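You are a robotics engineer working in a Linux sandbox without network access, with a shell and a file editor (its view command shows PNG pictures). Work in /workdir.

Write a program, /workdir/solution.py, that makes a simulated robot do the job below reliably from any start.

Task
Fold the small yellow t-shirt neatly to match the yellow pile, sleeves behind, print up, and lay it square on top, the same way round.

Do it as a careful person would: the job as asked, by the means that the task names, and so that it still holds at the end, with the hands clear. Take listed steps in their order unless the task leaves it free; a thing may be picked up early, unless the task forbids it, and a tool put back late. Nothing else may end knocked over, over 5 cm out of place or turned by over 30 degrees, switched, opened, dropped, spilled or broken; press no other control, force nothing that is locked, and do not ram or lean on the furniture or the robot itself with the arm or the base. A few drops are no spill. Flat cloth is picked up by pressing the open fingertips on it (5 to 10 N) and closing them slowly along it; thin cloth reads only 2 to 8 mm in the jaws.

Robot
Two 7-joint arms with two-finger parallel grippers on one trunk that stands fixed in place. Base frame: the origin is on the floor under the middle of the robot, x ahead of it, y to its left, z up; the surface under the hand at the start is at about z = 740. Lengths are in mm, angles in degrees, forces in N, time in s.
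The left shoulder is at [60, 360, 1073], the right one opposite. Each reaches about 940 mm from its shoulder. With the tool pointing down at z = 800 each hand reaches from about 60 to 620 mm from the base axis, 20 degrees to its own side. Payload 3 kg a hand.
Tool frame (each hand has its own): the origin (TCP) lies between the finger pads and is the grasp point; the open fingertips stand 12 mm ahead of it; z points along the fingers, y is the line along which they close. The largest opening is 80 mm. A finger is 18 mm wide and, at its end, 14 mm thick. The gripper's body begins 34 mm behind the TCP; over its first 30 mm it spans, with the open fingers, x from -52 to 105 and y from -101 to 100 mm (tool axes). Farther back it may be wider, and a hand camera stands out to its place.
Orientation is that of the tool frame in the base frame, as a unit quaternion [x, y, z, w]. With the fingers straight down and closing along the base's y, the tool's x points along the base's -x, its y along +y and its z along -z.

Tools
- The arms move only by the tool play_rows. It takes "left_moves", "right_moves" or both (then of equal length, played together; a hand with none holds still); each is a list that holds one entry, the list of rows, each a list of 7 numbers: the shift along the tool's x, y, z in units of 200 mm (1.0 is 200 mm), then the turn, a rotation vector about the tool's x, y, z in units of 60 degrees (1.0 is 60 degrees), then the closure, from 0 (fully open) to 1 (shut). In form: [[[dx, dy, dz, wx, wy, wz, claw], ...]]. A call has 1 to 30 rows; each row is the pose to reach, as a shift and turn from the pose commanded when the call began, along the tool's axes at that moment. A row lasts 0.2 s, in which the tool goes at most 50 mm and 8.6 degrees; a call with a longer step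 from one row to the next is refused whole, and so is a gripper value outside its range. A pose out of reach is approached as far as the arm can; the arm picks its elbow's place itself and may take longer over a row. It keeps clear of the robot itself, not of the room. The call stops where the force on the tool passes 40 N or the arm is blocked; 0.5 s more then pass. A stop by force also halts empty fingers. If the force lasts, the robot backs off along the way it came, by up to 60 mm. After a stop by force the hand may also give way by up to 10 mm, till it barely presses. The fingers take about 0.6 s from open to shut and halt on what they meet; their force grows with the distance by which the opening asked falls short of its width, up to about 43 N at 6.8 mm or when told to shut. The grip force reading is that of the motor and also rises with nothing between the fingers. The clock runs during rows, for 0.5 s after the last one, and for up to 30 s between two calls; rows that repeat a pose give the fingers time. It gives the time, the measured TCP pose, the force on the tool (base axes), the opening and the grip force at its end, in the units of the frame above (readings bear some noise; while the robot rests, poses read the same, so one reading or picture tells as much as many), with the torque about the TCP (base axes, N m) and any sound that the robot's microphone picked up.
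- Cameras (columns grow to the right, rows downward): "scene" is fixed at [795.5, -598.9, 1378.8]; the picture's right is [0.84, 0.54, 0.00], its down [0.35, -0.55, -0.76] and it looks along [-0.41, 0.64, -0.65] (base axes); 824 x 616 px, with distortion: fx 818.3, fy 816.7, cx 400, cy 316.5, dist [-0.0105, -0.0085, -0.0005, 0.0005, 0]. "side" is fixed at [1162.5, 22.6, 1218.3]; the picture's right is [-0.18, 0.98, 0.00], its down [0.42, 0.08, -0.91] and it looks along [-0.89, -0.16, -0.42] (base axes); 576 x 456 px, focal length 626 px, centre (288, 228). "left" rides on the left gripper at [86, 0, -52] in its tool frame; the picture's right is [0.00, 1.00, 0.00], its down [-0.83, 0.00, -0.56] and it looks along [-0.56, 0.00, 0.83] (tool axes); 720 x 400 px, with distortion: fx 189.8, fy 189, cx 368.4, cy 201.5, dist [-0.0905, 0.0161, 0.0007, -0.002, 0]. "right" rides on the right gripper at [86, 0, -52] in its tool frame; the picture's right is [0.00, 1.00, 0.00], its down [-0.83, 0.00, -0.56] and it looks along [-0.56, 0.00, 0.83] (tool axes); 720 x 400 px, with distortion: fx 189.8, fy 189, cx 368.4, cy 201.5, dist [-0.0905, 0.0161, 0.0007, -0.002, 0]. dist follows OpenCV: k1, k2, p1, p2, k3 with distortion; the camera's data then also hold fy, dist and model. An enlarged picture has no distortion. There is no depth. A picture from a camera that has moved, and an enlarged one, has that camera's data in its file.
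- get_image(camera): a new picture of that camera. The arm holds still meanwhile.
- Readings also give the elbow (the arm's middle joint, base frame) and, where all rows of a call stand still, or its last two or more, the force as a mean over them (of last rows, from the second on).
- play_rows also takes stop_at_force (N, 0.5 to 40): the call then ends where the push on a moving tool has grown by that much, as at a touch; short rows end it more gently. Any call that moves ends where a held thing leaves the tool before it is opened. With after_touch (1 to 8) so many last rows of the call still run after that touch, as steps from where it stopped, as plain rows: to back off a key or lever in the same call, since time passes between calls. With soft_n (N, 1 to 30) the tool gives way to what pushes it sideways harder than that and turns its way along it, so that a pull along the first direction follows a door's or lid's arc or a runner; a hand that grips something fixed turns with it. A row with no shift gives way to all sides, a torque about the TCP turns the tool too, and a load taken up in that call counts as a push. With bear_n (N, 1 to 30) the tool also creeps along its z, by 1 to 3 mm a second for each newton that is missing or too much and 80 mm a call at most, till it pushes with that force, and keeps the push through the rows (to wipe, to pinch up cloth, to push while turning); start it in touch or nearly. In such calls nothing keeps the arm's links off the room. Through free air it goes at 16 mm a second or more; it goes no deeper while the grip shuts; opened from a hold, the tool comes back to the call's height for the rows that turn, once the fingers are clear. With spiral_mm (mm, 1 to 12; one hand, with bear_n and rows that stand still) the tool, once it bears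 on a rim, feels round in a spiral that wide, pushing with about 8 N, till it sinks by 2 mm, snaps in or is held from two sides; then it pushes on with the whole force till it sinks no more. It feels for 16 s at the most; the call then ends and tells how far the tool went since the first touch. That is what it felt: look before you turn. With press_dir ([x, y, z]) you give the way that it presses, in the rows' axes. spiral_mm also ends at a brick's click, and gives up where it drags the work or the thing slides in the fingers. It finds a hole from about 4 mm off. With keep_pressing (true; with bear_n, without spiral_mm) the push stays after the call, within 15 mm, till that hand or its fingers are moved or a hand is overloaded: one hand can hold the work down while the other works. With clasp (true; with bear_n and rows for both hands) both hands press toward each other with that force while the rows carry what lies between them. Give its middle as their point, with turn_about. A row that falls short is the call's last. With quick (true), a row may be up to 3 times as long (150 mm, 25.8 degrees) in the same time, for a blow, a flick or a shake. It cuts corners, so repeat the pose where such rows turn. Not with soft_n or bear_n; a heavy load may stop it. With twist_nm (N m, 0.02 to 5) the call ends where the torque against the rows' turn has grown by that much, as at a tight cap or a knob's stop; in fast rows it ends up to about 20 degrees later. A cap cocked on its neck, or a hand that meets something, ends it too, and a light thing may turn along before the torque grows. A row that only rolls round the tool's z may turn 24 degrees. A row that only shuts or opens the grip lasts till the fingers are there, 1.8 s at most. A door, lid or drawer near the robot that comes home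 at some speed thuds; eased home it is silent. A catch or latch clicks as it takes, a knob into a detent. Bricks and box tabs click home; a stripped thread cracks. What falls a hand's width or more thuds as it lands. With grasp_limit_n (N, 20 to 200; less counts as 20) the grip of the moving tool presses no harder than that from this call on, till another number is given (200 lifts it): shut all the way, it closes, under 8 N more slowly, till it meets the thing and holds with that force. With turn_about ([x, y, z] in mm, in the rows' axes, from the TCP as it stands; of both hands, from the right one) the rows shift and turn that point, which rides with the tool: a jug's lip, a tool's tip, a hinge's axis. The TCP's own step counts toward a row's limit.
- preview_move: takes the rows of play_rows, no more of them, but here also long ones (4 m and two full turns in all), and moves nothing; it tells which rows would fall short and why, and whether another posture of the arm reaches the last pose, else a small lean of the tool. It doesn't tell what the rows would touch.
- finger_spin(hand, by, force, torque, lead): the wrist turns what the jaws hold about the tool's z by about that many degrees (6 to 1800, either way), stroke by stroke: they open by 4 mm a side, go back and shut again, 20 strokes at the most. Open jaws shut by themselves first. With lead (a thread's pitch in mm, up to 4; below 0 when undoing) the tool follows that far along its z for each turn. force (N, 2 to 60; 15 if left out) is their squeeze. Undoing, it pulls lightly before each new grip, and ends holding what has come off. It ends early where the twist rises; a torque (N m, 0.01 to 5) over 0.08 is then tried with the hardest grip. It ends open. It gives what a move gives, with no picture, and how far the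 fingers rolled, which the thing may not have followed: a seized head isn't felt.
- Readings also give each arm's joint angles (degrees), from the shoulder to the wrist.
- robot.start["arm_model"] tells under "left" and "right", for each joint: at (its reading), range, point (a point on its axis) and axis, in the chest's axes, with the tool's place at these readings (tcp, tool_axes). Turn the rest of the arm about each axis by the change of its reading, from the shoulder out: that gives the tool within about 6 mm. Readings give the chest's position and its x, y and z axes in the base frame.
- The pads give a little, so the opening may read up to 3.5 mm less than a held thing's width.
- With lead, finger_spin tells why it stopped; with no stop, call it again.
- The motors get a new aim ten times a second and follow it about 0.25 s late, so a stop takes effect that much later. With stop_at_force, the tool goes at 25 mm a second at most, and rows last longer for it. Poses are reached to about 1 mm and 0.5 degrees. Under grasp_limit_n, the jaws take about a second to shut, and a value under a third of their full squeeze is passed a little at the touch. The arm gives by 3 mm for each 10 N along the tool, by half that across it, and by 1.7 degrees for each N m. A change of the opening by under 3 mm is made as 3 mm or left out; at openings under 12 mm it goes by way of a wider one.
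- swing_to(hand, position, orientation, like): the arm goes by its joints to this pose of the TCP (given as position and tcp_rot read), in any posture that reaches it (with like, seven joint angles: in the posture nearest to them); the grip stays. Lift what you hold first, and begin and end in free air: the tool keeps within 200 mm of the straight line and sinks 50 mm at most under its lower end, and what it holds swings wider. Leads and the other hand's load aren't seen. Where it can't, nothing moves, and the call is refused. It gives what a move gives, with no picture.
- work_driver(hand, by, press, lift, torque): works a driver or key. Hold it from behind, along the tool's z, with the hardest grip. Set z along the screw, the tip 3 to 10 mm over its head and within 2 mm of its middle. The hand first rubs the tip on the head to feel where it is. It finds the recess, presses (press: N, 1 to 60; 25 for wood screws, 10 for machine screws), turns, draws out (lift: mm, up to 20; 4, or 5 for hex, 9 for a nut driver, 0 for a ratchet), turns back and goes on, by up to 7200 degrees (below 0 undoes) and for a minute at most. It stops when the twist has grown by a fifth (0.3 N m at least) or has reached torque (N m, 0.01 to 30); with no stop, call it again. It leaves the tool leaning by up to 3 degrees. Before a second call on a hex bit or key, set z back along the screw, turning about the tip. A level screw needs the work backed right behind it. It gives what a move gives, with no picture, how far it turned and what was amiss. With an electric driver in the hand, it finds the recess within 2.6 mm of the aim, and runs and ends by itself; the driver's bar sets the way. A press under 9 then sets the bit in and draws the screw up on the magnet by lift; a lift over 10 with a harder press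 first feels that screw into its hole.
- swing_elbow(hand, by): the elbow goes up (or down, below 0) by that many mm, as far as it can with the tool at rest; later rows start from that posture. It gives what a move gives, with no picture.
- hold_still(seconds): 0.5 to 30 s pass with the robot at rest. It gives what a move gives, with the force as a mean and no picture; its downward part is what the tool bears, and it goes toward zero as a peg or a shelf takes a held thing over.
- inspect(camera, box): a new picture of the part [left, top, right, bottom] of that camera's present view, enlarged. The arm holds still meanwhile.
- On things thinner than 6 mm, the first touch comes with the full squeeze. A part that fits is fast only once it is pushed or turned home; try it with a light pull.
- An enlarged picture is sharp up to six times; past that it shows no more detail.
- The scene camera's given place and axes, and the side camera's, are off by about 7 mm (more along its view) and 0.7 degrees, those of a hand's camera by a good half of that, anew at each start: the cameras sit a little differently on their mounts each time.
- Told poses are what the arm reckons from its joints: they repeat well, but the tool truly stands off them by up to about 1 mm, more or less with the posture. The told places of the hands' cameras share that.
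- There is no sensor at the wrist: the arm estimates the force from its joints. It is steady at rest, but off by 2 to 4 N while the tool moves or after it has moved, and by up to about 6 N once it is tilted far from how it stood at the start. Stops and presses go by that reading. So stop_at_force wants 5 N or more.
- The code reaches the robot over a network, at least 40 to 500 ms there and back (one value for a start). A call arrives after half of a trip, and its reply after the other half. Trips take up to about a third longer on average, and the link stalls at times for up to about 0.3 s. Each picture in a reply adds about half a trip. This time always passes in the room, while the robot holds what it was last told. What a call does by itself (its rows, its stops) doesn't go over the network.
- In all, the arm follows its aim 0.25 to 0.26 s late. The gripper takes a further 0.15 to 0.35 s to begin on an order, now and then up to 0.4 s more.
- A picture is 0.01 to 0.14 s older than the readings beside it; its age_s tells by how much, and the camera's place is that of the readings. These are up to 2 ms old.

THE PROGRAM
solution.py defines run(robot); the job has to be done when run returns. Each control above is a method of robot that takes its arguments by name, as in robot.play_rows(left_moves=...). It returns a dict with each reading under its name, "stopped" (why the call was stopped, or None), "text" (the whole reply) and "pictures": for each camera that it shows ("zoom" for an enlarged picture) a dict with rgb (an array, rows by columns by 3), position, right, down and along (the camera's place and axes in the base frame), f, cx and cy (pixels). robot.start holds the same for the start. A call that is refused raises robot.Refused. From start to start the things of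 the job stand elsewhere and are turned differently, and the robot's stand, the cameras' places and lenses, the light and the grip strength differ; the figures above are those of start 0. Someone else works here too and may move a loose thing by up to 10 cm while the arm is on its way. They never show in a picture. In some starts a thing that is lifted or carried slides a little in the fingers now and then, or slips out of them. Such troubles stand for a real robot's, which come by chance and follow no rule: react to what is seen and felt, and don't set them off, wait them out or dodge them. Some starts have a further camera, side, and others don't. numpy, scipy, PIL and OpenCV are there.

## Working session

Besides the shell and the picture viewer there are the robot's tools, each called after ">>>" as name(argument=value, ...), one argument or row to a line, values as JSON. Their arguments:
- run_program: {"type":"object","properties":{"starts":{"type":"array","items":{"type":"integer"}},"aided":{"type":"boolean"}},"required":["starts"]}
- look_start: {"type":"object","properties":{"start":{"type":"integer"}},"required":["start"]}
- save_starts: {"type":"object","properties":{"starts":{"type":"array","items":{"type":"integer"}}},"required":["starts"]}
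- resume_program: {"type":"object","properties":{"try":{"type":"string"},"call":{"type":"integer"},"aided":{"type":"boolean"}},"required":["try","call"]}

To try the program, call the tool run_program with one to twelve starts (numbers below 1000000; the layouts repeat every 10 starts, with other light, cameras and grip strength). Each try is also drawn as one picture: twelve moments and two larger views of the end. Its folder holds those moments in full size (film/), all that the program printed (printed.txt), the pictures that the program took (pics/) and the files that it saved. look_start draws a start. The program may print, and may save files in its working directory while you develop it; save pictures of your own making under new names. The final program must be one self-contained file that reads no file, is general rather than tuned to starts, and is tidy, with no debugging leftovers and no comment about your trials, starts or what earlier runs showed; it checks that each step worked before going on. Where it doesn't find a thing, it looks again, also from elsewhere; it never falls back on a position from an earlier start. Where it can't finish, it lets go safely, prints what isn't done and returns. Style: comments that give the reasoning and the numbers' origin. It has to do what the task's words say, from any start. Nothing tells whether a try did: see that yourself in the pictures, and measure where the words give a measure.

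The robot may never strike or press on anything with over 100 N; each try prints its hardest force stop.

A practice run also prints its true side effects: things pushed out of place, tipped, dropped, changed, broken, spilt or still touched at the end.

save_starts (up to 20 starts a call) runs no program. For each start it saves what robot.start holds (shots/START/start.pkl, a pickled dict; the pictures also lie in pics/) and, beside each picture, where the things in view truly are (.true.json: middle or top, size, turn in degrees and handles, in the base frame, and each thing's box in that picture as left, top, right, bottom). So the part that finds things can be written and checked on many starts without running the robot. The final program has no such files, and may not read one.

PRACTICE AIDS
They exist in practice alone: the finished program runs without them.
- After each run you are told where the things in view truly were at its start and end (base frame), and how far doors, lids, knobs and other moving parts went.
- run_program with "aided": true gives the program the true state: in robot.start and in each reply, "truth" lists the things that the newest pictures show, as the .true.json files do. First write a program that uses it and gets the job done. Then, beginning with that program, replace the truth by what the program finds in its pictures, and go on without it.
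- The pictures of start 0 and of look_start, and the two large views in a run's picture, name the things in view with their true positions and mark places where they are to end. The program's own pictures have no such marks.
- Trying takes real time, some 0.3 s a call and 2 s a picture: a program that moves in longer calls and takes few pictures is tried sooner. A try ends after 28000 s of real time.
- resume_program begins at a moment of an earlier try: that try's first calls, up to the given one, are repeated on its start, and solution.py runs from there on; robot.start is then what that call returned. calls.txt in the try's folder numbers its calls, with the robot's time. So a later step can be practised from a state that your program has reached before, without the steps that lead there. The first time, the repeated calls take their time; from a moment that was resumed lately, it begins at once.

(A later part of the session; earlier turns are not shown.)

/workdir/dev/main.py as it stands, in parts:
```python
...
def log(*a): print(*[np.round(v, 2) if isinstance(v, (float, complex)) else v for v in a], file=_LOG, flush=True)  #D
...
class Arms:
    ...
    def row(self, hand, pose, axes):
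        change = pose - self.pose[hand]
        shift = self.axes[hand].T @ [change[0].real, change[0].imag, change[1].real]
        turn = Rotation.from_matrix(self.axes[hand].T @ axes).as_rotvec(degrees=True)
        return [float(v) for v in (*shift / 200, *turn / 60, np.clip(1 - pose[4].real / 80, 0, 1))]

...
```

>>> run_program(
  starts=[200,201,202,203,204,205,206,207,208,209,213,216],
  aided=true,
)

```text
start 200: the program ran to its end; ended at 258 s after 85 calls; force stops 0; side effects: none; picture: runs/019_start200/film.png
truly, at the start (base frame, mm): small yellow t-shirt middle [663.0, -218.0, 770.0], its own corners (two of the hem, then the upper outer ends) [[629.0, -236.0, 747.0], [657.0, -236.0, 741.0], [725.0, -300.0, 741.0], [628.0, -120.0, 741.0]], the middle of its top edge [704.0, -190.0, 741.0], 21% lying open; folded yellow t-shirt middle [382.0, -171.0, 771.0], turned -86.0 degrees; folded yellow t-shirt middle [394.0, -165.0, 750.0], turned -88.0 degrees
truly, at the end (base frame, mm): small yellow t-shirt middle [378.0, -167.0, 796.0], its own corners (two of the hem, then the upper outer ends) [[478.0, -98.0, 783.0], [453.0, -213.0, 790.0], [408.0, -148.0, 786.0], [441.0, -209.0, 803.0]], the middle of its top edge [491.0, -163.0, 783.0], 28% lying open; green cuticle gel bottle middle [295.0, 788.0, 777.0], turned -85.0 degrees; blue primer bottle middle [385.0, 788.0, 777.0], turned -96.0 degrees; pink base coat bottle middle [340.0, 854.0, 777.0], turned -87.0 degrees; white top coat bottle middle [475.0, 788.0, 777.0], turned -86.0 degrees; red color coat bottle middle [430.0, 854.0, 777.0], turned -93.0 degrees; bamboo towel tray middle [380.0, 620.0, 751.0], turned -90.0 degrees; black bottle holder middle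 [570.0, 752.0, 751.0], turned -90.0 degrees
The shirt lies folded on the pile.

start 201: the program ran to its end; ended at 435 s after 122 calls; force stops 0; side effects: none; picture: runs/019_start201/film.png
truly, at the start (base frame, mm): small yellow t-shirt middle [699.0, -44.0, 770.0], its own corners (two of the hem, then the upper outer ends) [[665.0, -61.0, 747.0], [692.0, -62.0, 741.0], [760.0, -127.0, 741.0], [666.0, 55.0, 741.0]], the middle of its top edge [740.0, -16.0, 741.0], 21% lying open; folded yellow t-shirt middle [388.0, -41.0, 771.0], turned -93.0 degrees; folded yellow t-shirt middle [398.0, -41.0, 750.0], turned -96.0 degrees
truly, at the end (base frame, mm): small yellow t-shirt middle [659.0, 210.0, 747.0], its own corners (two of the hem, then the upper outer ends) [[569.0, 434.0, 742.0], [796.0, 257.0, 742.0], [579.0, -10.0, 745.0], [694.0, 220.0, 759.0]], the middle of its top edge [770.0, 121.0, 742.0], 56% lying open; bamboo towel tray middle [380.0, 720.0, 751.0], turned -90.0 degrees; green cuticle gel bottle middle [295.0, 888.0, 777.0], turned -85.0 degrees; blue primer bottle middle [385.0, 888.0, 777.0], turned -96.0 degrees; white top coat bottle middle [475.0, 888.0, 777.0], turned -86.0 degrees; pink base coat bottle middle [340.0, 954.0, 777.0], turned -87.0 degrees; red color coat bottle middle [430.0, 954.0, 777.0], turned -93.0 degrees; black bottle holder middle [570.0, 852.0, 751.0], turned -90.0 degrees
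Not done: the shirt is not folded and on the pile.

start 202: the program ran to its end; ended at 449 s after 129 calls; force stops 0; side effects: none; picture: runs/019_start202/film.png
truly, at the start (base frame, mm): small yellow t-shirt middle [692.0, -66.0, 770.0], its own corners (two of the hem, then the upper outer ends) [[654.0, -68.0, 747.0], [679.0, -80.0, 741.0], [716.0, -166.0, 741.0], [700.0, 38.0, 741.0]], the middle of its top edge [741.0, -57.0, 741.0], 21% lying open; folded yellow t-shirt middle [371.0, 6.0, 771.0], turned -95.0 degrees; folded yellow t-shirt middle [381.0, 4.0, 750.0], turned -98.0 degrees
truly, at the end (base frame, mm): small yellow t-shirt middle [562.0, 125.0, 750.0], its own corners (two of the hem, then the upper outer ends) [[566.0, 343.0, 741.0], [335.0, 196.0, 749.0], [515.0, -14.0, 745.0], [796.0, 151.0, 741.0]], the middle of its top edge [667.0, -43.0, 742.0], 78% lying open; bamboo towel tray middle [380.0, 770.0, 751.0], turned -90.0 degrees; green cuticle gel bottle middle [295.0, 938.0, 777.0], turned -85.0 degrees; blue primer bottle middle [385.0, 938.0, 777.0], turned -96.0 degrees; white top coat bottle middle [475.0, 938.0, 777.0], turned -86.0 degrees; pink base coat bottle middle [340.0, 1004.0, 777.0], turned -87.0 degrees; red color coat bottle middle [430.0, 1004.0, 777.0], turned -93.0 degrees; black bottle holder middle [570.0, 902.0, 751.0], turned -90.0 degrees
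Not done: the shirt is not folded and on the pile.

start 203: the program ran to its end; ended at 460 s after 130 calls; force stops 0; side effects: none; picture: runs/019_start203/film.png
truly, at the start (base frame, mm): small yellow t-shirt middle [719.0, 203.0, 771.0], its own corners (two of the hem, then the upper outer ends) [[683.0, 192.0, 747.0], [709.0, 186.0, 741.0], [763.0, 109.0, 741.0], [707.0, 306.0, 741.0]], the middle of its top edge [765.0, 221.0, 741.0], 22% lying open; folded yellow t-shirt middle [423.0, 229.0, 771.0], turned -94.0 degrees; folded yellow t-shirt middle [433.0, 228.0, 750.0], turned -97.0 degrees
truly, at the end (base frame, mm): small yellow t-shirt middle [624.0, 147.0, 747.0], its own corners (two of the hem, then the upper outer ends) [[764.0, 10.0, 742.0], [801.0, 294.0, 745.0], [504.0, 316.0, 775.0], [538.0, -14.0, 649.0]], the middle of its top edge [434.0, 134.0, 776.0], 78% lying open; bamboo towel tray middle [430.0, 970.0, 751.0], turned -90.0 degrees
Starting over: the arms would meet

start 204: the program ran to its end; ended at 455 s after 144 calls; force stops 0; side effects: none; picture: runs/019_start204/film.png
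truly, at the start (base frame, mm): small yellow t-shirt middle [662.0, 44.0, 770.0], its own corners (two of the hem, then the upper outer ends) [[624.0, 40.0, 747.0], [650.0, 29.0, 741.0], [691.0, -54.0, 741.0], [665.0, 148.0, 741.0]], the middle of its top edge [710.0, 56.0, 741.0], 21% lying open; folded yellow t-shirt middle [388.0, 2.0, 771.0], turned -94.0 degrees; folded yellow t-shirt middle [398.0, 1.0, 750.0], turned -96.0 degrees; black bottle pump middle [952.0, -71.0, 816.0], turned 0.0 degrees
truly, at the end (base frame, mm): small yellow t-shirt middle [506.0, 318.0, 748.0], its own corners (two of the hem, then the upper outer ends) [[706.0, 127.0, 750.0], [693.0, 425.0, 742.0], [408.0, 533.0, 747.0], [409.0, 177.0, 746.0]], the middle of its top edge [385.0, 352.0, 742.0], 74% lying open; bamboo towel tray middle [380.0, 770.0, 751.0], turned -90.0 degrees; white top coat bottle middle [475.0, 938.0, 777.0], turned -86.0 degrees; black bottle holder middle [570.0, 902.0, 751.0], turned -90.0 degrees
Not done: the shirt is not folded and on the pile.

start 205: the program ran to its end; ended at 276 s after 83 calls; force stops 0; side effects: none; picture: runs/019_start205/film.png
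truly, at the start (base frame, mm): small yellow t-shirt middle [731.0, -117.0, 770.0], its own corners (two of the hem, then the upper outer ends) [[697.0, -134.0, 747.0], [724.0, -135.0, 741.0], [792.0, -200.0, 741.0], [698.0, -18.0, 741.0]], the middle of its top edge [772.0, -89.0, 741.0], 22% lying open; folded yellow t-shirt middle [430.0, -63.0, 771.0], turned -84.0 degrees; folded yellow t-shirt middle [441.0, -54.0, 750.0], turned -86.0 degrees
truly, at the end (base frame, mm): small yellow t-shirt middle [425.0, -61.0, 797.0], its own corners (two of the hem, then the upper outer ends) [[510.0, -20.0, 785.0], [497.0, -104.0, 800.0], [472.0, 5.0, 808.0], [480.0, -98.0, 799.0]], the middle of its top edge [535.0, -52.0, 783.0], 27% lying open; bamboo towel tray middle [430.0, 720.0, 751.0], turned -90.0 degrees; white top coat bottle middle [525.0, 888.0, 777.0], turned -86.0 degrees
The shirt lies folded on the pile.

start 206: the program ran to its end; ended at 438 s after 130 calls; force stops 0; side effects: none; picture: runs/019_start206/film.png
truly, at the start (base frame, mm): small yellow t-shirt middle [721.0, -224.0, 770.0], its own corners (two of the hem, then the upper outer ends) [[689.0, -203.0, 747.0], [702.0, -227.0, 741.0], [679.0, -318.0, 741.0], [790.0, -146.0, 741.0]], the middle of its top edge [765.0, -246.0, 741.0], 22% lying open; folded yellow t-shirt middle [472.0, -56.0, 771.0], turned -139.0 degrees; folded yellow t-shirt middle [478.0, -64.0, 750.0], turned -142.0 degrees
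truly, at the end (base frame, mm): small yellow t-shirt middle [772.0, 119.0, 754.0], its own corners (two of the hem, then the upper outer ends) [[760.0, 345.0, 753.0], [817.0, 208.0, 767.0], [684.0, -63.0, 741.0], [920.0, 210.0, 749.0]], the middle of its top edge [796.0, 48.0, 742.0], 36% lying open
Starting over: the arms would meet
Not done: the shirt is not folded and on the pile.

start 207: the program ran to its end; ended at 467 s after 140 calls; force stops 0; side effects: kid tee is still touched; picture: runs/019_start207/film.png
truly, at the start (base frame, mm): small yellow t-shirt middle [659.0, -272.0, 770.0], its own corners (two of the hem, then the upper outer ends) [[629.0, -295.0, 747.0], [656.0, -291.0, 741.0], [734.0, -342.0, 741.0], [609.0, -181.0, 741.0]], the middle of its top edge [695.0, -237.0, 741.0], 21% lying open; folded yellow t-shirt middle [375.0, -236.0, 771.0], turned -91.0 degrees; black bottle pump middle [952.0, -171.0, 816.0], turned 0.0 degrees; folded yellow t-shirt middle [385.0, -234.0, 750.0], turned -93.0 degrees
truly, at the end (base frame, mm): small yellow t-shirt middle [563.0, 2.0, 748.0], its own corners (two of the hem, then the upper outer ends) [[438.0, 185.0, 745.0], [407.0, 162.0, 742.0], [673.0, -8.0, 741.0], [601.0, -133.0, 753.0]], the middle of its top edge [683.0, -155.0, 742.0], 47% lying open; folded yellow t-shirt middle [385.0, -234.0, 750.0], turned -93.0 degrees; folded yellow t-shirt middle [375.0, -236.0, 771.0], turned -91.0 degrees; purple towel middle [644.0, 377.0, 761.0], its own corners [[746.0, 455.0, 746.0], [662.0, 373.0, 742.0], [704.0, 286.0, 743.0], [509.0, 394.0, 743.0]], 29% lying open; black bottle pump middle [952.0, -171.0, 816.0], turned 0.0 degrees

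start 208: the program ran to its end; ended at 289 s after 89 calls; force stops 0; side effects: none; picture: runs/019_start208/film.png
truly, at the start (base frame, mm): small yellow t-shirt middle [678.0, 50.0, 770.0], its own corners (two of the hem, then the upper outer ends) [[640.0, 47.0, 747.0], [665.0, 35.0, 741.0], [702.0, -50.0, 741.0], [685.0, 153.0, 741.0]], the middle of its top edge [727.0, 59.0, 741.0], 21% lying open; folded yellow t-shirt middle [359.0, 22.0, 771.0], turned -87.0 degrees; folded yellow t-shirt middle [369.0, 27.0, 750.0], turned -90.0 degrees
truly, at the end (base frame, mm): small yellow t-shirt middle [352.0, 29.0, 798.0], its own corners (two of the hem, then the upper outer ends) [[414.0, 77.0, 797.0], [428.0, -6.0, 792.0], [385.0, 58.0, 804.0], [429.0, 0.0, 800.0]], the middle of its top edge [462.0, 18.0, 783.0], 26% lying open; bamboo towel tray middle [380.0, 820.0, 751.0], turned -90.0 degrees; green cuticle gel bottle middle [295.0, 988.0, 777.0], turned -85.0 degrees; blue primer bottle middle [385.0, 988.0, 777.0], turned -96.0 degrees; white top coat bottle middle [475.0, 988.0, 777.0], turned -86.0 degrees; pink base coat bottle middle [340.0, 1054.0, 777.0], turned -87.0 degrees
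The shirt lies folded on the pile.

start 209: the program ran to its end; ended at 463 s after 145 calls; force stops 0; side effects: kid tee is still touched; picture: runs/019_start209/film.png
truly, at the start (base frame, mm): small yellow t-shirt middle [644.0, -107.0, 771.0], its own corners (two of the hem, then the upper outer ends) [[610.0, -124.0, 747.0], [637.0, -125.0, 741.0], [705.0, -190.0, 741.0], [611.0, -8.0, 741.0]], the middle of its top edge [685.0, -79.0, 741.0], 21% lying open; folded yellow t-shirt middle [383.0, -195.0, 771.0], turned -87.0 degrees; folded yellow t-shirt middle [394.0, -189.0, 750.0], turned -90.0 degrees
truly, at the end (base frame, mm): small yellow t-shirt middle [584.0, 52.0, 748.0], its own corners (two of the hem, then the upper outer ends) [[450.0, 237.0, 743.0], [440.0, 198.0, 753.0], [715.0, -19.0, 755.0], [577.0, -55.0, 741.0]], the middle of its top edge [704.0, -98.0, 742.0], 45% lying open; folded yellow t-shirt middle [394.0, -189.0, 750.0], turned -90.0 degrees; folded yellow t-shirt middle [383.0, -195.0, 771.0], turned -87.0 degrees; purple towel middle [644.0, 478.0, 761.0], its own corners [[745.0, 556.0, 746.0], [662.0, 473.0, 742.0], [703.0, 387.0, 743.0], [509.0, 494.0, 743.0]], 29% lying open; black bottle pump middle [952.0, -71.0, 816.0], turned 0.0 degrees; black bottle pump middle [952.0, -146.0, 816.0], turned 0.0 degrees; orange backbar bottle middle [1039.0, -45.0, 801.0], turned -4.0 degrees

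start 213: the program ran to its end; ended at 441 s after 123 calls; force stops 0; side effects: none; picture: runs/019_start213/film.png
truly, at the start (base frame, mm): small yellow t-shirt middle [719.0, 203.0, 771.0], its own corners (two of the hem, then the upper outer ends) [[683.0, 192.0, 747.0], [709.0, 186.0, 741.0], [763.0, 109.0, 741.0], [707.0, 306.0, 741.0]], the middle of its top edge [765.0, 221.0, 741.0], 22% lying open; folded yellow t-shirt middle [423.0, 229.0, 771.0], turned -94.0 degrees; folded yellow t-shirt middle [433.0, 228.0, 750.0], turned -97.0 degrees
truly, at the end (base frame, mm): small yellow t-shirt middle [606.0, 277.0, 778.0], its own corners (two of the hem, then the upper outer ends) [[518.0, 345.0, 742.0], [525.0, 277.0, 762.0], [588.0, 263.0, 842.0], [659.0, 278.0, 741.0]], the middle of its top edge [561.0, 247.0, 769.0], 17% lying open
Starting over: the arms would meet
Starting over: the pile has been moved
Starting over: the arms would meet
Starting over: the arms would meet
Not done: the shirt is not folded and on the pile.

start 216: the program ran to its end; ended at 461 s after 148 calls; force stops 0; side effects: none; picture: runs/019_start216/film.png
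truly, at the start (base frame, mm): small yellow t-shirt middle [721.0, -224.0, 770.0], its own corners (two of the hem, then the upper outer ends) [[689.0, -203.0, 747.0], [702.0, -227.0, 741.0], [679.0, -318.0, 741.0], [790.0, -146.0, 741.0]], the middle of its top edge [765.0, -246.0, 741.0], 22% lying open; folded yellow t-shirt middle [472.0, -56.0, 771.0], turned -139.0 degrees; folded yellow t-shirt middle [478.0, -64.0, 750.0], turned -142.0 degrees
truly, at the end (base frame, mm): small yellow t-shirt middle [576.0, -44.0, 757.0], its own corners (two of the hem, then the upper outer ends) [[499.0, 199.0, 759.0], [332.0, -4.0, 793.0], [486.0, -233.0, 741.0], [743.0, 64.0, 742.0]], the middle of its top edge [718.0, -159.0, 742.0], 81% lying open; folded yellow t-shirt middle [454.0, -56.0, 771.0], turned -141.0 degrees; folded yellow t-shirt middle [460.0, -65.0, 750.0], turned -144.0 degrees; black bottle pump middle [870.0, -476.0, 816.0], turned -45.0 degrees; black bottle pump middle [977.0, -370.0, 816.0], turned -45.0 degrees; black bottle pump middle [923.0, -423.0, 816.0], turned -45.0 degrees; orange backbar bottle middle [1056.0, -413.0, 801.0], turned -49.0 degrees; green backbar bottle middle [922.0, -547.0, 801.0], turned -43.0 degrees
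Starting over: the pile has been moved
Starting over: the pile has been moved
```

```bash
cd /workdir; cat > dev/sum.sh <<'EOF'
# usage: sum.sh RUN
for d in runs/$1_start*; do echo "== $d"; awk '/^  t=/{t=$1; sub(/t=/,"",t); t=int(t)} /^(lay|MISHAP|REDO|EMPTY|WEDGED|corner)/{printf "%s %s %s; ", t,($1=="lay"?$2:$1),($1=="lay"?$3:($1=="MISHAP"?$3" "$5:""))} /^TAIL/{printf "T%d ",$3} /^STRIP/{sub(/.*excess/,""); printf "STRIP %s; ",$0} /^END/{printf "%s; ",$0}' $d/log.txt; echo; done
EOF
bash dev/sum.sh 019
```

```text
== runs/019_start200
T273 T426 62 ends 1.27; 78 corner ; T453 112 ends 1.35; 153 neck 3.07; 188 drape 2.47; STRIP  [ 5.  9. 15. 19. 20. 17.] flaws [ 0.8 -0.3  0.5  0.2  0.5]; END [-113.7  101.2] [-99.5  91.6] size 215.0 191.0 band (14-8j) flaws [0.5 0.4 0.4 0.4 0.4 0.2 0.3] top 817.0; 
== runs/019_start201
T304 T425 59 ends 2.03; 108 neck 7.67; 127 corner ; T399 T443 189 ends 2.13; 223 neck 7.67; 243 corner ; T425 274 ends 2.03; 312 neck 2.82; 349 neck 2.32; 376 neck 2.32; 411 neck 2.32; 
== runs/019_start202
T258 T426 69 ends 1.89; 114 neck 3.44; 145 hem 4.2; 172 corner ; T393 T390 T384 238 ends 1.77; 254 corner ; T453 280 ends 2.03; 312 hem 4.2; 331 corner ; T441 361 ends 1.96; 394 neck 3.44; 425 hem 4.2; 
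== runs/019_start203
T235 T470 69 ends 10.92; 122 neck 14.31; 150 neck 14.31; 180 neck 8.52; 221 hem 20.97; 258 hem 25.26; 258 MISHAP arms meet; T441 T451 312 ends 10.87; 362 neck 8.52; 406 hem 20.97; 437 hem 20.97; 
== runs/019_start204
T251 T436 55 ends 2.02; 73 corner ; T366 T419 121 ends 1.94; 162 neck 3.4; 193 neck 3.4; 227 hem 4.4; 260 hem 9.33; 281 corner ; T457 307 ends 2.13; 337 neck 3.4; 352 corner ; T367 T455 405 ends 2.12; 437 neck 7.66; 
== runs/019_start205
T236 T375 T429 84 ends 1.56; 133 neck 2.23; 163 hem 4.65; 201 drape 3.8; STRIP  [-7. -2. -4. -2.  5.  8.] flaws [0.3 0.4 0.5 0.1 0.5]; END [-111.9  107.2] [-92.9  86.5] size 219.0 179.0 band (18-2j) flaws [0.2 0.3 0.2 0.2 0.6 0.1 0.2] top 819.0; 
== runs/019_start206
T273 T478 62 ends 9.92; 101 neck 14.84; 137 neck 14.84; 156 corner ; T446 187 ends 9.46; 216 neck 14.84; 246 drape 4.92; STRIP  [ 7.  9.  7. 11. 11. 14.] flaws [ 0.6 -0.4  0.7  0.   0.6]; 276 MISHAP arms meet; 294 corner ; T411 325 ends 8.68; 341 corner ; T464 374 ends 9.1; 409 neck 9.42; 423 corner ; 
== runs/019_start207
T237 T446 76 ends 1.29; 117 hem 0.55; 160 drape 0.65; STRIP  [ -4.  -4. -10.  -6.  -6.  -8.] flaws [-0.2  0.5  0.4  0.3  0.5]; END [-111.7  115.1] [-90.3 120.8] size 227.0 211.0 band (16+4j) flaws [0.2 1.5 0.3 1.4 0.6 0.6 0.3] top 819.0; T341 T413 287 ends 1.21; 313 corner ; T437 347 ends 1.25; 390 neck 3.85; 424 drape 0.65; STRIP  [-8. -2. -0.  2.  7. -5.] flaws [0.3 0.5 0.4 0.3 0.4]; 
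== runs/019_start208
T239 T454 57 ends 1.63; 96 hem 4.28; 141 hem 10.91; 180 hem 11.1; 214 drape 2.13; STRIP  [ 1.  6.  8. 11. 15. 11.] flaws [ 0.6 -0.   0.4  0.1  0.7]; END [-112.5  109.9] [-103.7   84.2] size 222.0 188.0 band (15+3j) flaws [0.1 0.6 0.  0.2 0.5 0.7 0.4] top 823.0; 
== runs/019_start209
T274 T456 56 ends 1.08; 93 neck 1.69; 120 hem 1.0; 151 drape 1.02; STRIP  [-2.  3.  7. 10. 12. 13.] flaws [0.5 0.1 0.1 0.1 0.5]; END [-112.1  107.3] [-98.2 106.5] size 219.0 205.0 band (24+3j) flaws [0.2 0.8 0.1 1.1 0.6 0.1 0.1] top 820.0; T317 T406 266 ends 1.01; 282 corner ; T422 316 ends 1.03; 330 corner ; T451 361 ends 1.07; 388 neck 1.69; 421 drape 1.02; STRIP  [-4.  1. -0. -1.  9. 10.] flaws [0.4 0.2 0.4 0.4 0.7]; 
== runs/019_start213
T235 T446 73 ends 11.12; 125 neck 15.84; 158 neck 15.84; 186 hem 27.87; 186 MISHAP arms meet; T417 215 ends 11.13; 233 corner ; T443 269 ends 11.12; 321 neck 15.57; 350 MISHAP pile been; 385 hem 27.22; 385 MISHAP arms meet; T387 426 MISHAP arms meet; 
== runs/019_start216
T288 T478 56 ends 9.19; 94 neck 14.14; 126 drape 4.35; 142 MISHAP pile been; 163 corner ; T410 191 ends 8.64; 208 corner ; T469 240 ends 9.19; 279 neck 14.09; 306 drape 4.5; 322 MISHAP pile been; 342 corner ; T401 368 ends 7.38; 388 corner ; T463 411 ends 7.92; 450 neck 13.61; 
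```

```bash
cd /workdir; cat dev/seq.py; P='neck|hem|corner|crease|strip|end' python3 dev/seq.py 019 250 8 201 202 204
```

```text
import sys,glob,os,re,cv2,numpy as np
# usage: seq.py RUN size cols starts... : the overview pictures of each start in order
run,size,cols=sys.argv[1],int(sys.argv[2]),int(sys.argv[3]); T=[]
for s in sys.argv[4:]:
    for f in sorted(glob.glob(f'/workdir/runs/{run}_start{s}/v*.jpg'),key=lambda f:int(re.findall(r'/v(\d+)_',f)[0])):
        n=os.path.basename(f)[1:-4]; im=cv2.imread(f)
        if im.shape[0]!=im.shape[1] or not re.search(os.environ.get('P','side|hem|corner|crease|lost|moved'),n): continue
        k=im.shape[0]//16; im=cv2.resize(im[k:-k,k:-k],(size,size),interpolation=cv2.INTER_AREA) if os.environ.get('C') else cv2.resize(im,(size,size),interpolation=cv2.INTER_AREA)
        cv2.putText(im,s+' '+n,(3,14),0,.5,(0,0,255),2); T.append(im)
T+=[np.zeros_like(T[0])]*(-len(T)%cols)
cv2.imwrite('/workdir/w/m.png',np.vstack([np.hstack(T[i:i+cols]) for i in range(0,len(T),cols)])); print(len(T))
32
```

View /workdir/w/m.png

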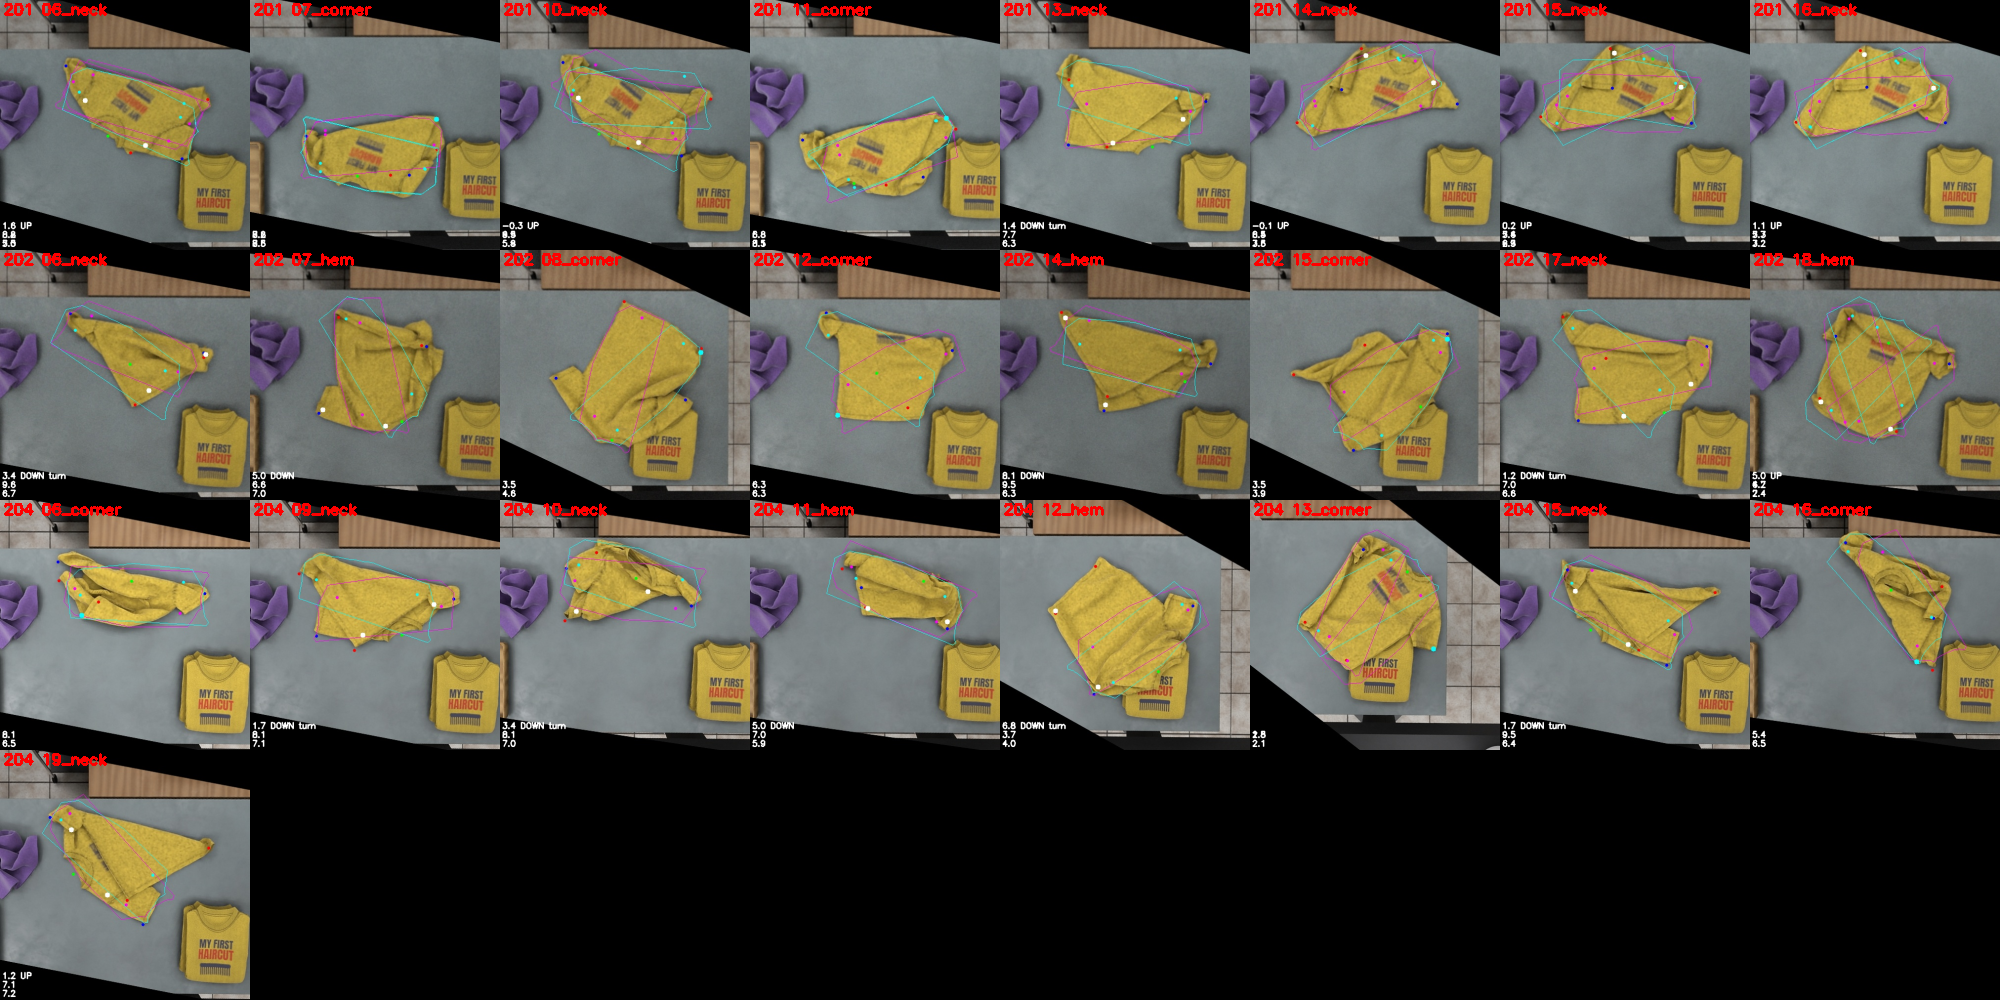

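```bash
cd /workdir; P='neck|hem|corner|crease|strip|end|moved' python3 dev/seq.py 019 250 8 203 213 206 216; cp w/m.png w/m1.png;  P='neck|hem|corner|crease|strip|end|moved' python3 dev/seq.py 019 250 8 200 205 207 208 209; cat dev/lays.py
```

```text
40
40
import sys,os,glob,pickle,ast,re; sys.path.insert(0,'/workdir/dev'); os.chdir('/workdir/w')
import numpy as np, cv2, vis, main as M
from main import *
class R: pass
def job(pile):
    j=M.Job.__new__(M.Job); j.room=R(); j.room.pile=pile; j.room.pile_height=42; j.room.last_plan=None; return j
def collect(runs):
  S=[]
  for d in sorted(sum([glob.glob(f'/workdir/runs/{r}_*') for r in runs],[])):
    L=open(d+'/log.txt').read().split('\n')
    calls=[l.split() for l in open(d+'/calls.txt')]; ins=[float(c[1]) for c in calls if len(c)>3 and c[3]=='inspect']
    Z=sorted(glob.glob(d+'/pics/*zoom.png')); t=0; lay=None; pile=None; bad=False; tail=None; held=0
    for i,l in enumerate(L):
        m=re.match(r'  t=([\d.]+)',l)
        if m:
            t=float(m[1])
            for q in re.finditer(r'[LR] \[ *(-?\d+)\. +(-?\d+)\. +(\d+)\.\] y\S+ w([\d.]+)',l):
                if float(q[4])<20: held=complex(float(q[1]),float(q[2]))
        if l.startswith('pile'): w=l.split(); pile=(complex(w[1]),cis(float(w[2]))) if float(w[3])<9 else pile
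        if l.startswith('MISHAP'): lay=None
        if l.startswith('lay '):
            w=l.split()
            try: lay=dict(kind=w[1],hand=w[3],mid=complex(w[4]),axis=cis(float(w[5])),sign=int(float(w[6])),start=float(w[9]),end=float(w[11]))
            except Exception: lay=None
        if l.startswith('TAIL') and tail is not None:
            tail['length']=float(l.split()[2]); S.append(tail); tail=None
        if l.startswith('   truth'):
            T=ast.literal_eval(l[9:]); k=int(np.argmin([abs(x-t-.3) for x in ins]))
            if k>=len(Z): continue
            base=dict(f=Z[k],name=d.split('start')[1]+'-%d'%t,pile=pile,truth=np.array([complex(*q[:2]) for q in T['own_corners']+[T['neck']]]),z=np.array([q[2] for q in T['own_corners']+[T['neck']]])-740)
            if lay: S.append({**lay,**base}); lay=None; tail=None
            else: tail={**base,'kind':'tail','held':held}
  return S
def view(s,half=380):
    p=vis.load(s['f']); fr=Frame(s['mid']-200*s['axis'],s['axis'],s['sign']); j=job(Frame(*s['pile']))
    t=Top(p,fr(200-150j),half,4,1.5); c=j.shirt_in(t); return t,c,fr,j
def canon(t,fr,size=260,draw=None):
    u,v=np.meshgrid(np.linspace(-100,500,size),np.linspace(80,-520,size)); idx=t.index(fr(u+1j*v)).astype(np.float32)
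    return cv2.remap(t.draw,idx[1],idx[0],cv2.INTER_AREA)[...,::-1].copy()
def sheet(T,cols,name='m.png'):
    T=T+[np.zeros_like(T[0])]*(-len(T)%cols); cv2.imwrite('/workdir/w/'+name,np.vstack([np.hstack(T[i:i+cols]) for i in range(0,len(T),cols)]))
if __name__=='__main__':
    S=collect(sys.argv[1:]); pickle.dump(S,open('/workdir/w/lays.pkl','wb'))
    from collections import Counter; print(Counter(s['kind'] for s in S))
```

View /workdir/w/m1.png

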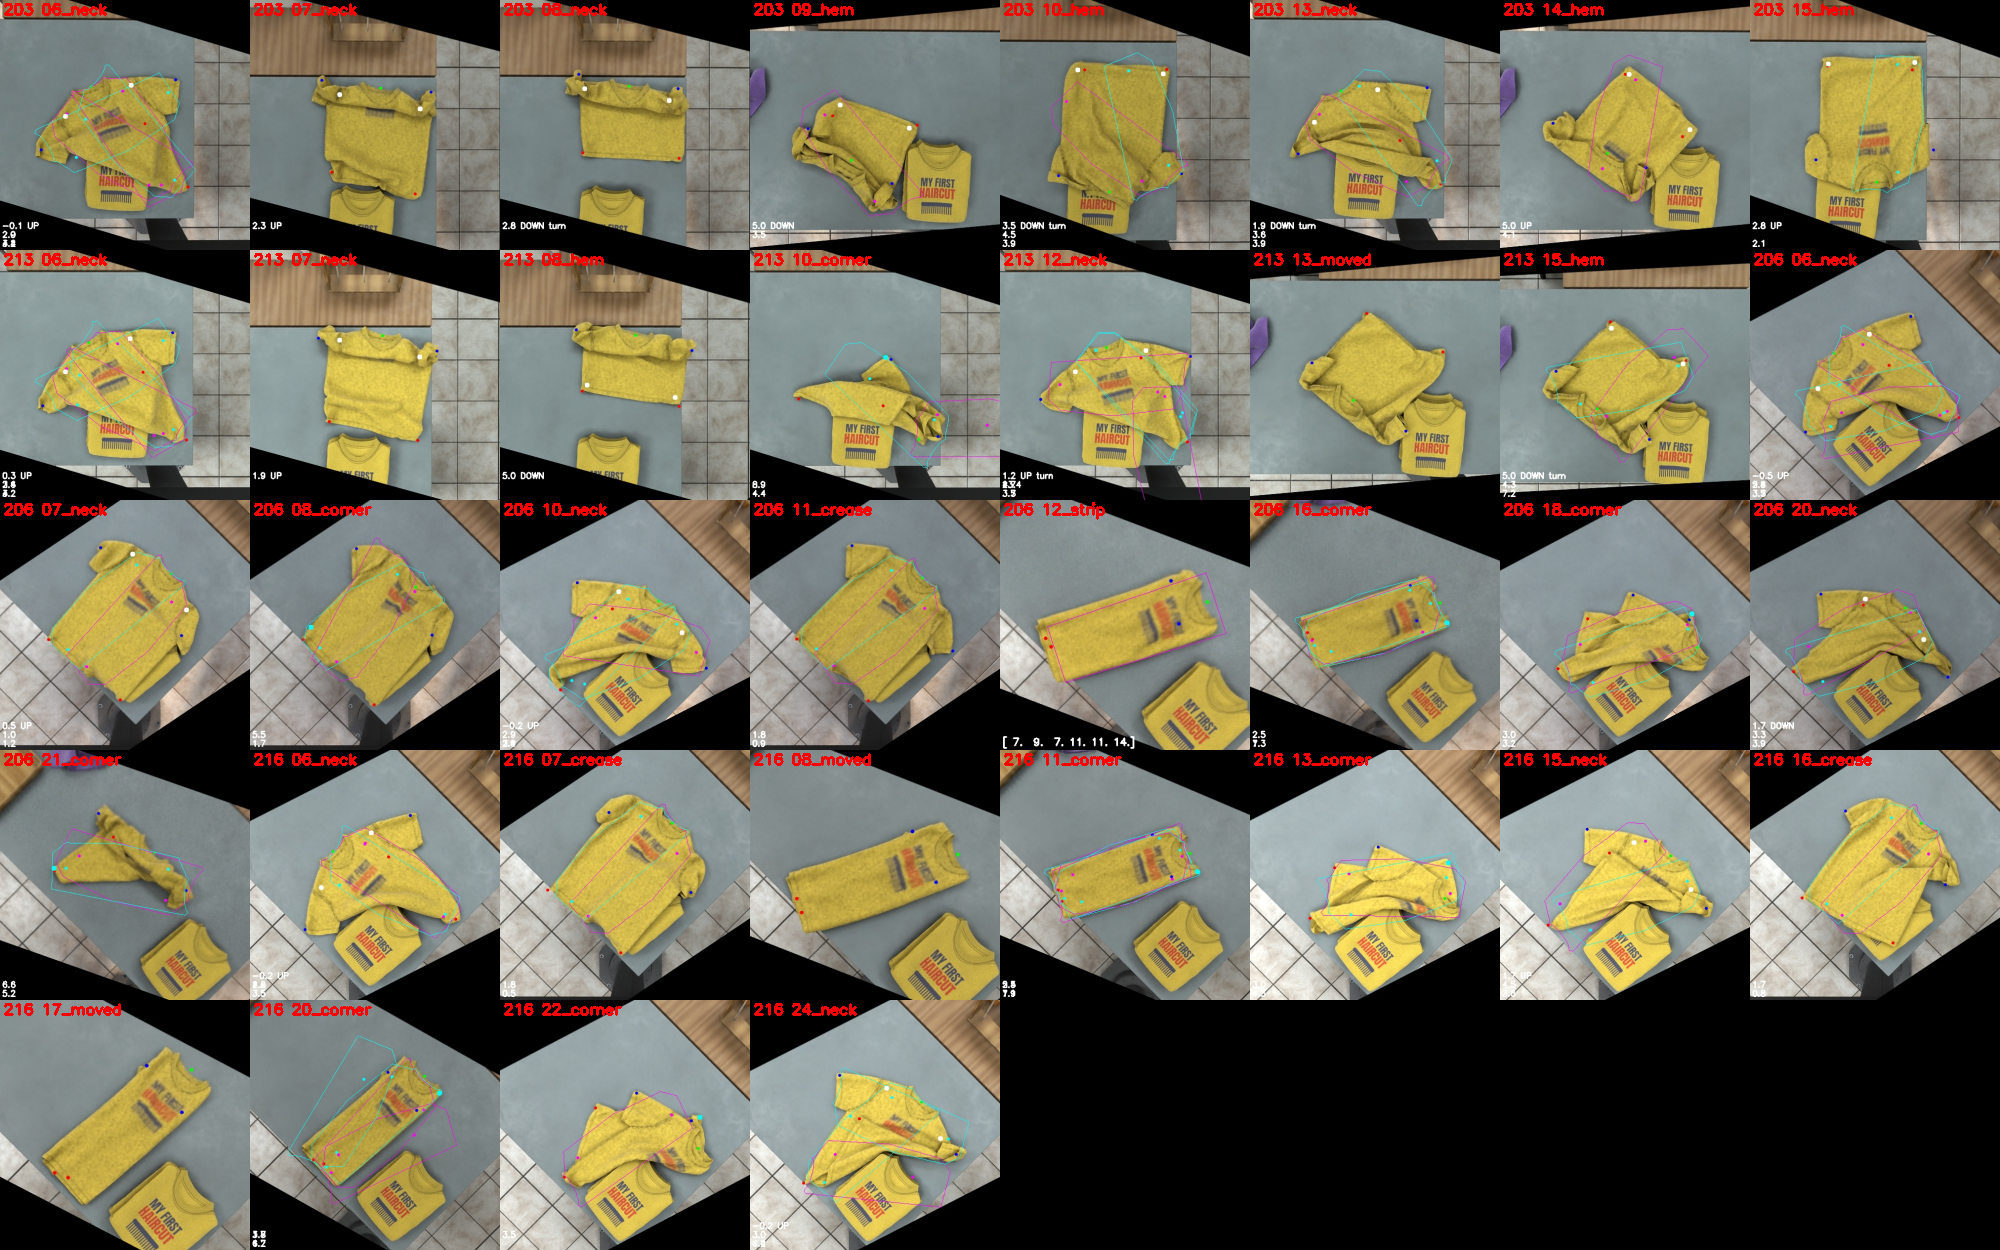

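View /workdir/w/m.png

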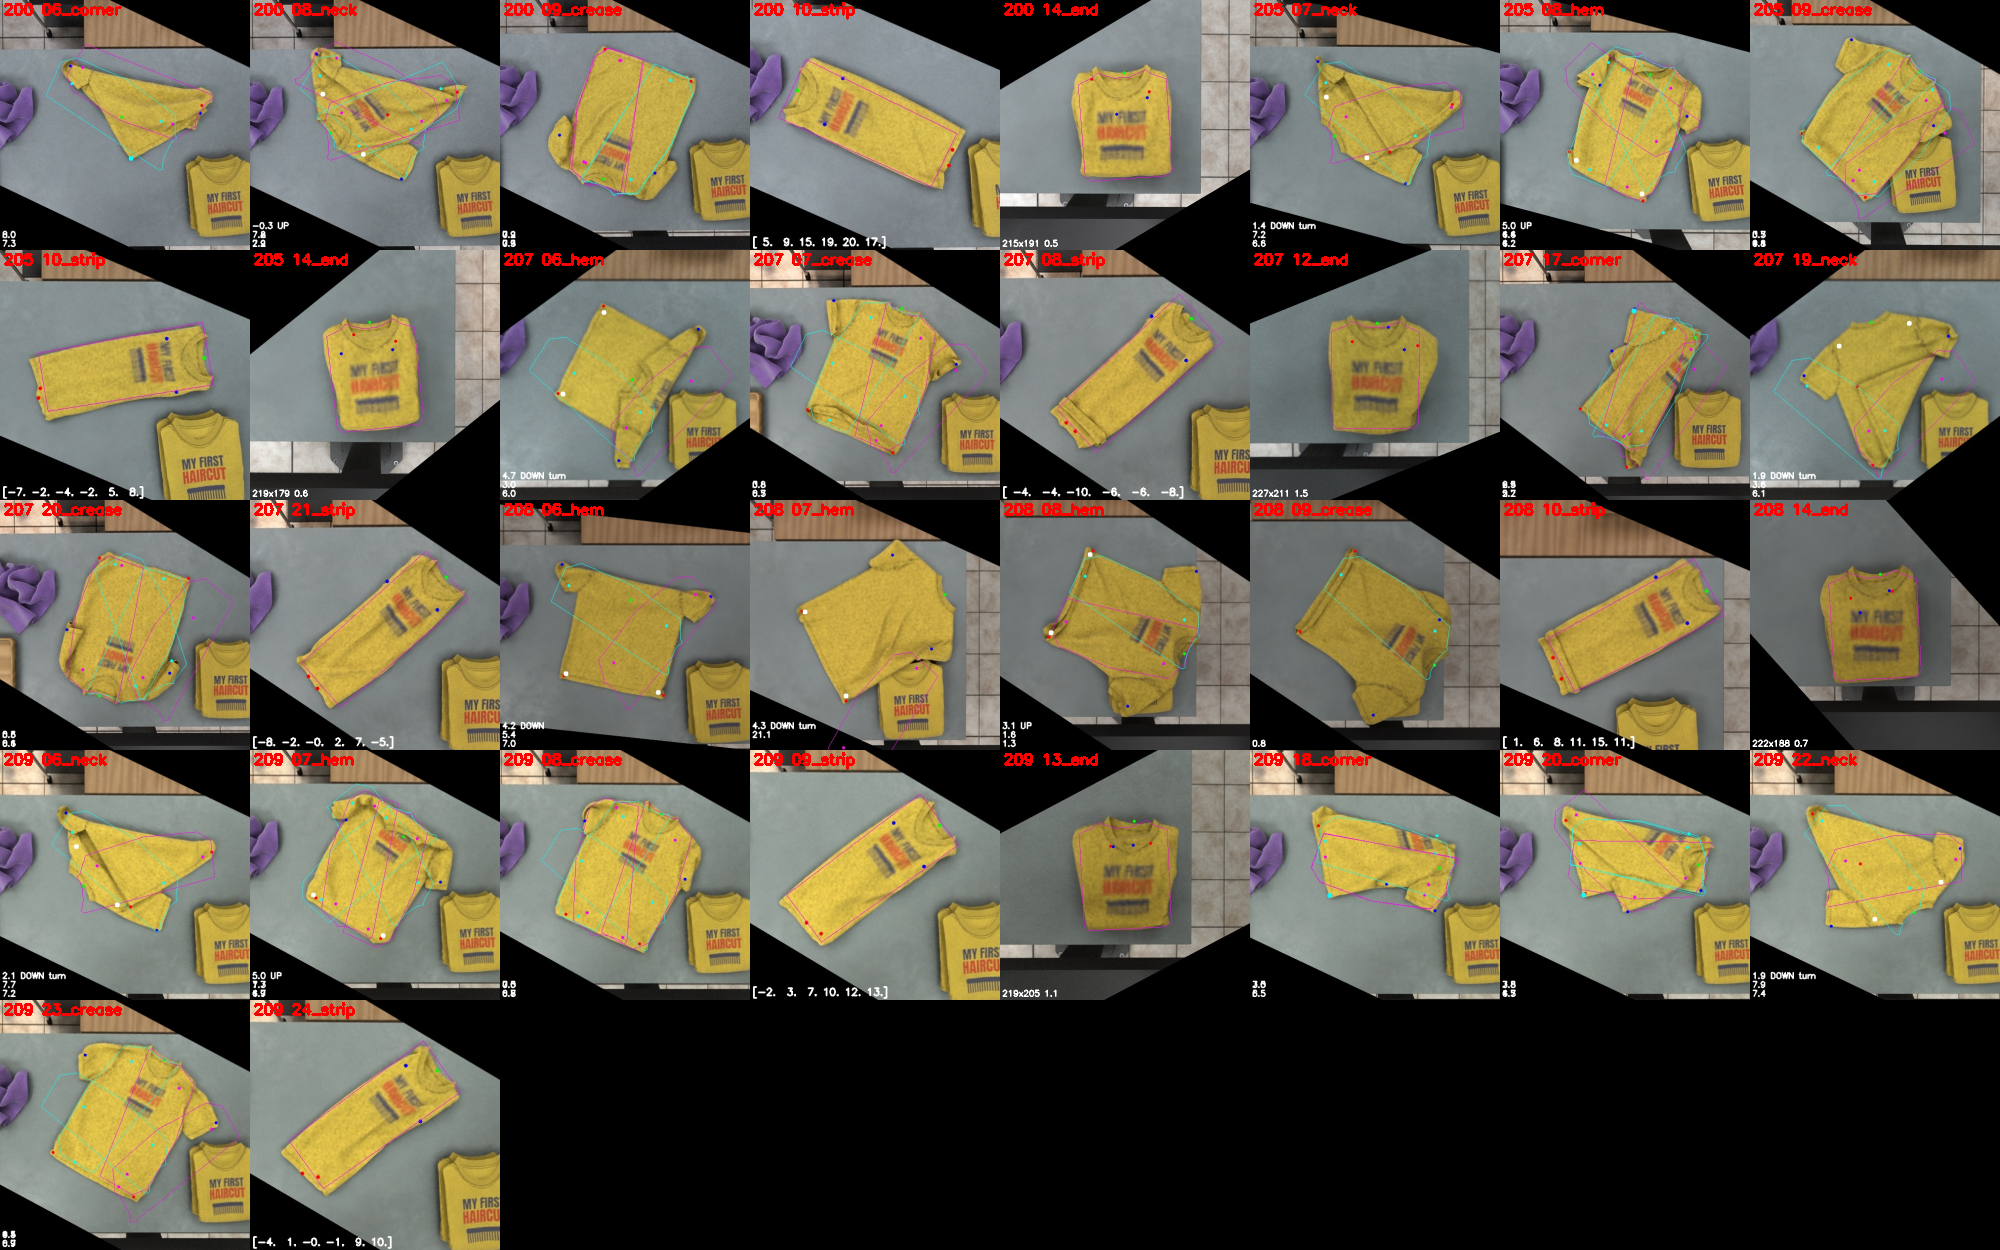

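```bash
cd /workdir; ls runs/019_start207 runs/019_start209 runs/019_start200 runs/019_start208 runs/019_start205| grep -E "scene|side|end|strip|:"; cat dev/mont.py; python3 - <<'EOF'
import cv2,glob,numpy as np,re
T=[]
for s in (200,205,207,208,209):
    fs=sorted(glob.glob(f'/workdir/runs/019_start{s}/v*.jpg')); row=[]
    st=[f for f in fs if 'strip' in f][0]; en=[f for f in fs if '_end' in f][0]; sc=[f for f in fs if 'scene' in f]
    for f in (st,sc[0],en,sc[1]):
        im=cv2.imread(f)
        if 'scene' in f:
            hsv=cv2.cvtColor(im,cv2.COLOR_BGR2HSV); m=(hsv[...,0]>20)&(hsv[...,0]<32)&(hsv[...,1]>130)&(hsv[...,2]>90); y,x=np.nonzero(m); cy,cx=int(np.median(y)),int(np.median(x)); h=190 if f==sc[0] else 140
            im=cv2.getRectSubPix(im,(2*h,2*h),(cx,cy))
        elif '_end' in f: im=im[70:-70,70:-70]
        im=cv2.resize(im,(400,400),interpolation=cv2.INTER_CUBIC); cv2.putText(im,str(s),(3,14),0,.5,(0,0,255),2); row.append(im)
    T.append(np.vstack(row))
cv2.imwrite('/workdir/w/m.png',np.hstack(T))
EOF
```

```text
runs/019_start200:
v10_strip.jpg
v12_scene.jpg
v13_side.jpg
v14_end.jpg
v15_scene.jpg
v16_side.jpg
runs/019_start205:
v10_strip.jpg
v12_scene.jpg
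v13_side.jpg
v14_end.jpg
v15_scene.jpg
v16_side.jpg
runs/019_start207:
v08_strip.jpg
v10_scene.jpg
v11_side.jpg
v12_end.jpg
v13_scene.jpg
v14_side.jpg
v21_strip.jpg
runs/019_start208:
v10_strip.jpg
v12_scene.jpg
v13_side.jpg
v14_end.jpg
v15_scene.jpg
v16_side.jpg
runs/019_start209:
v09_strip.jpg
v11_scene.jpg
v12_side.jpg
v13_end.jpg
v14_scene.jpg
v15_side.jpg
v24_strip.jpg
import sys,cv2,numpy as np,os
def mont(files,out,cols=3,w=640):
    ims=[]
    for f in files:
        im=cv2.imread(f) if isinstance(f,str) else f
        im=cv2.resize(im,(w,int(im.shape[0]*w/im.shape[1])),interpolation=cv2.INTER_AREA if im.shape[1]>w else cv2.INTER_CUBIC)
        if isinstance(f,str): cv2.putText(im,'/'.join(f.split('/')[-3:]).replace('pics/','').replace('.png',''),(4,16),0,0.5,(0,0,255),2)
        ims.append(im)
    rows=[]
    for i in range(0,len(ims),cols):
        r=ims[i:i+cols]; h=max(x.shape[0] for x in r)
        r=[np.pad(x,((0,h-x.shape[0]),(0,0),(0,0))) for x in r]
        r+= [np.zeros((h,w,3),np.uint8)]*(cols-len(r))
        rows.append(np.hstack(r))
    cv2.imwrite(out,np.vstack(rows))
if __name__=='__main__':
    mont(sys.argv[3:],'/workdir/w/m.png',int(sys.argv[1]),int(sys.argv[2]))
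```

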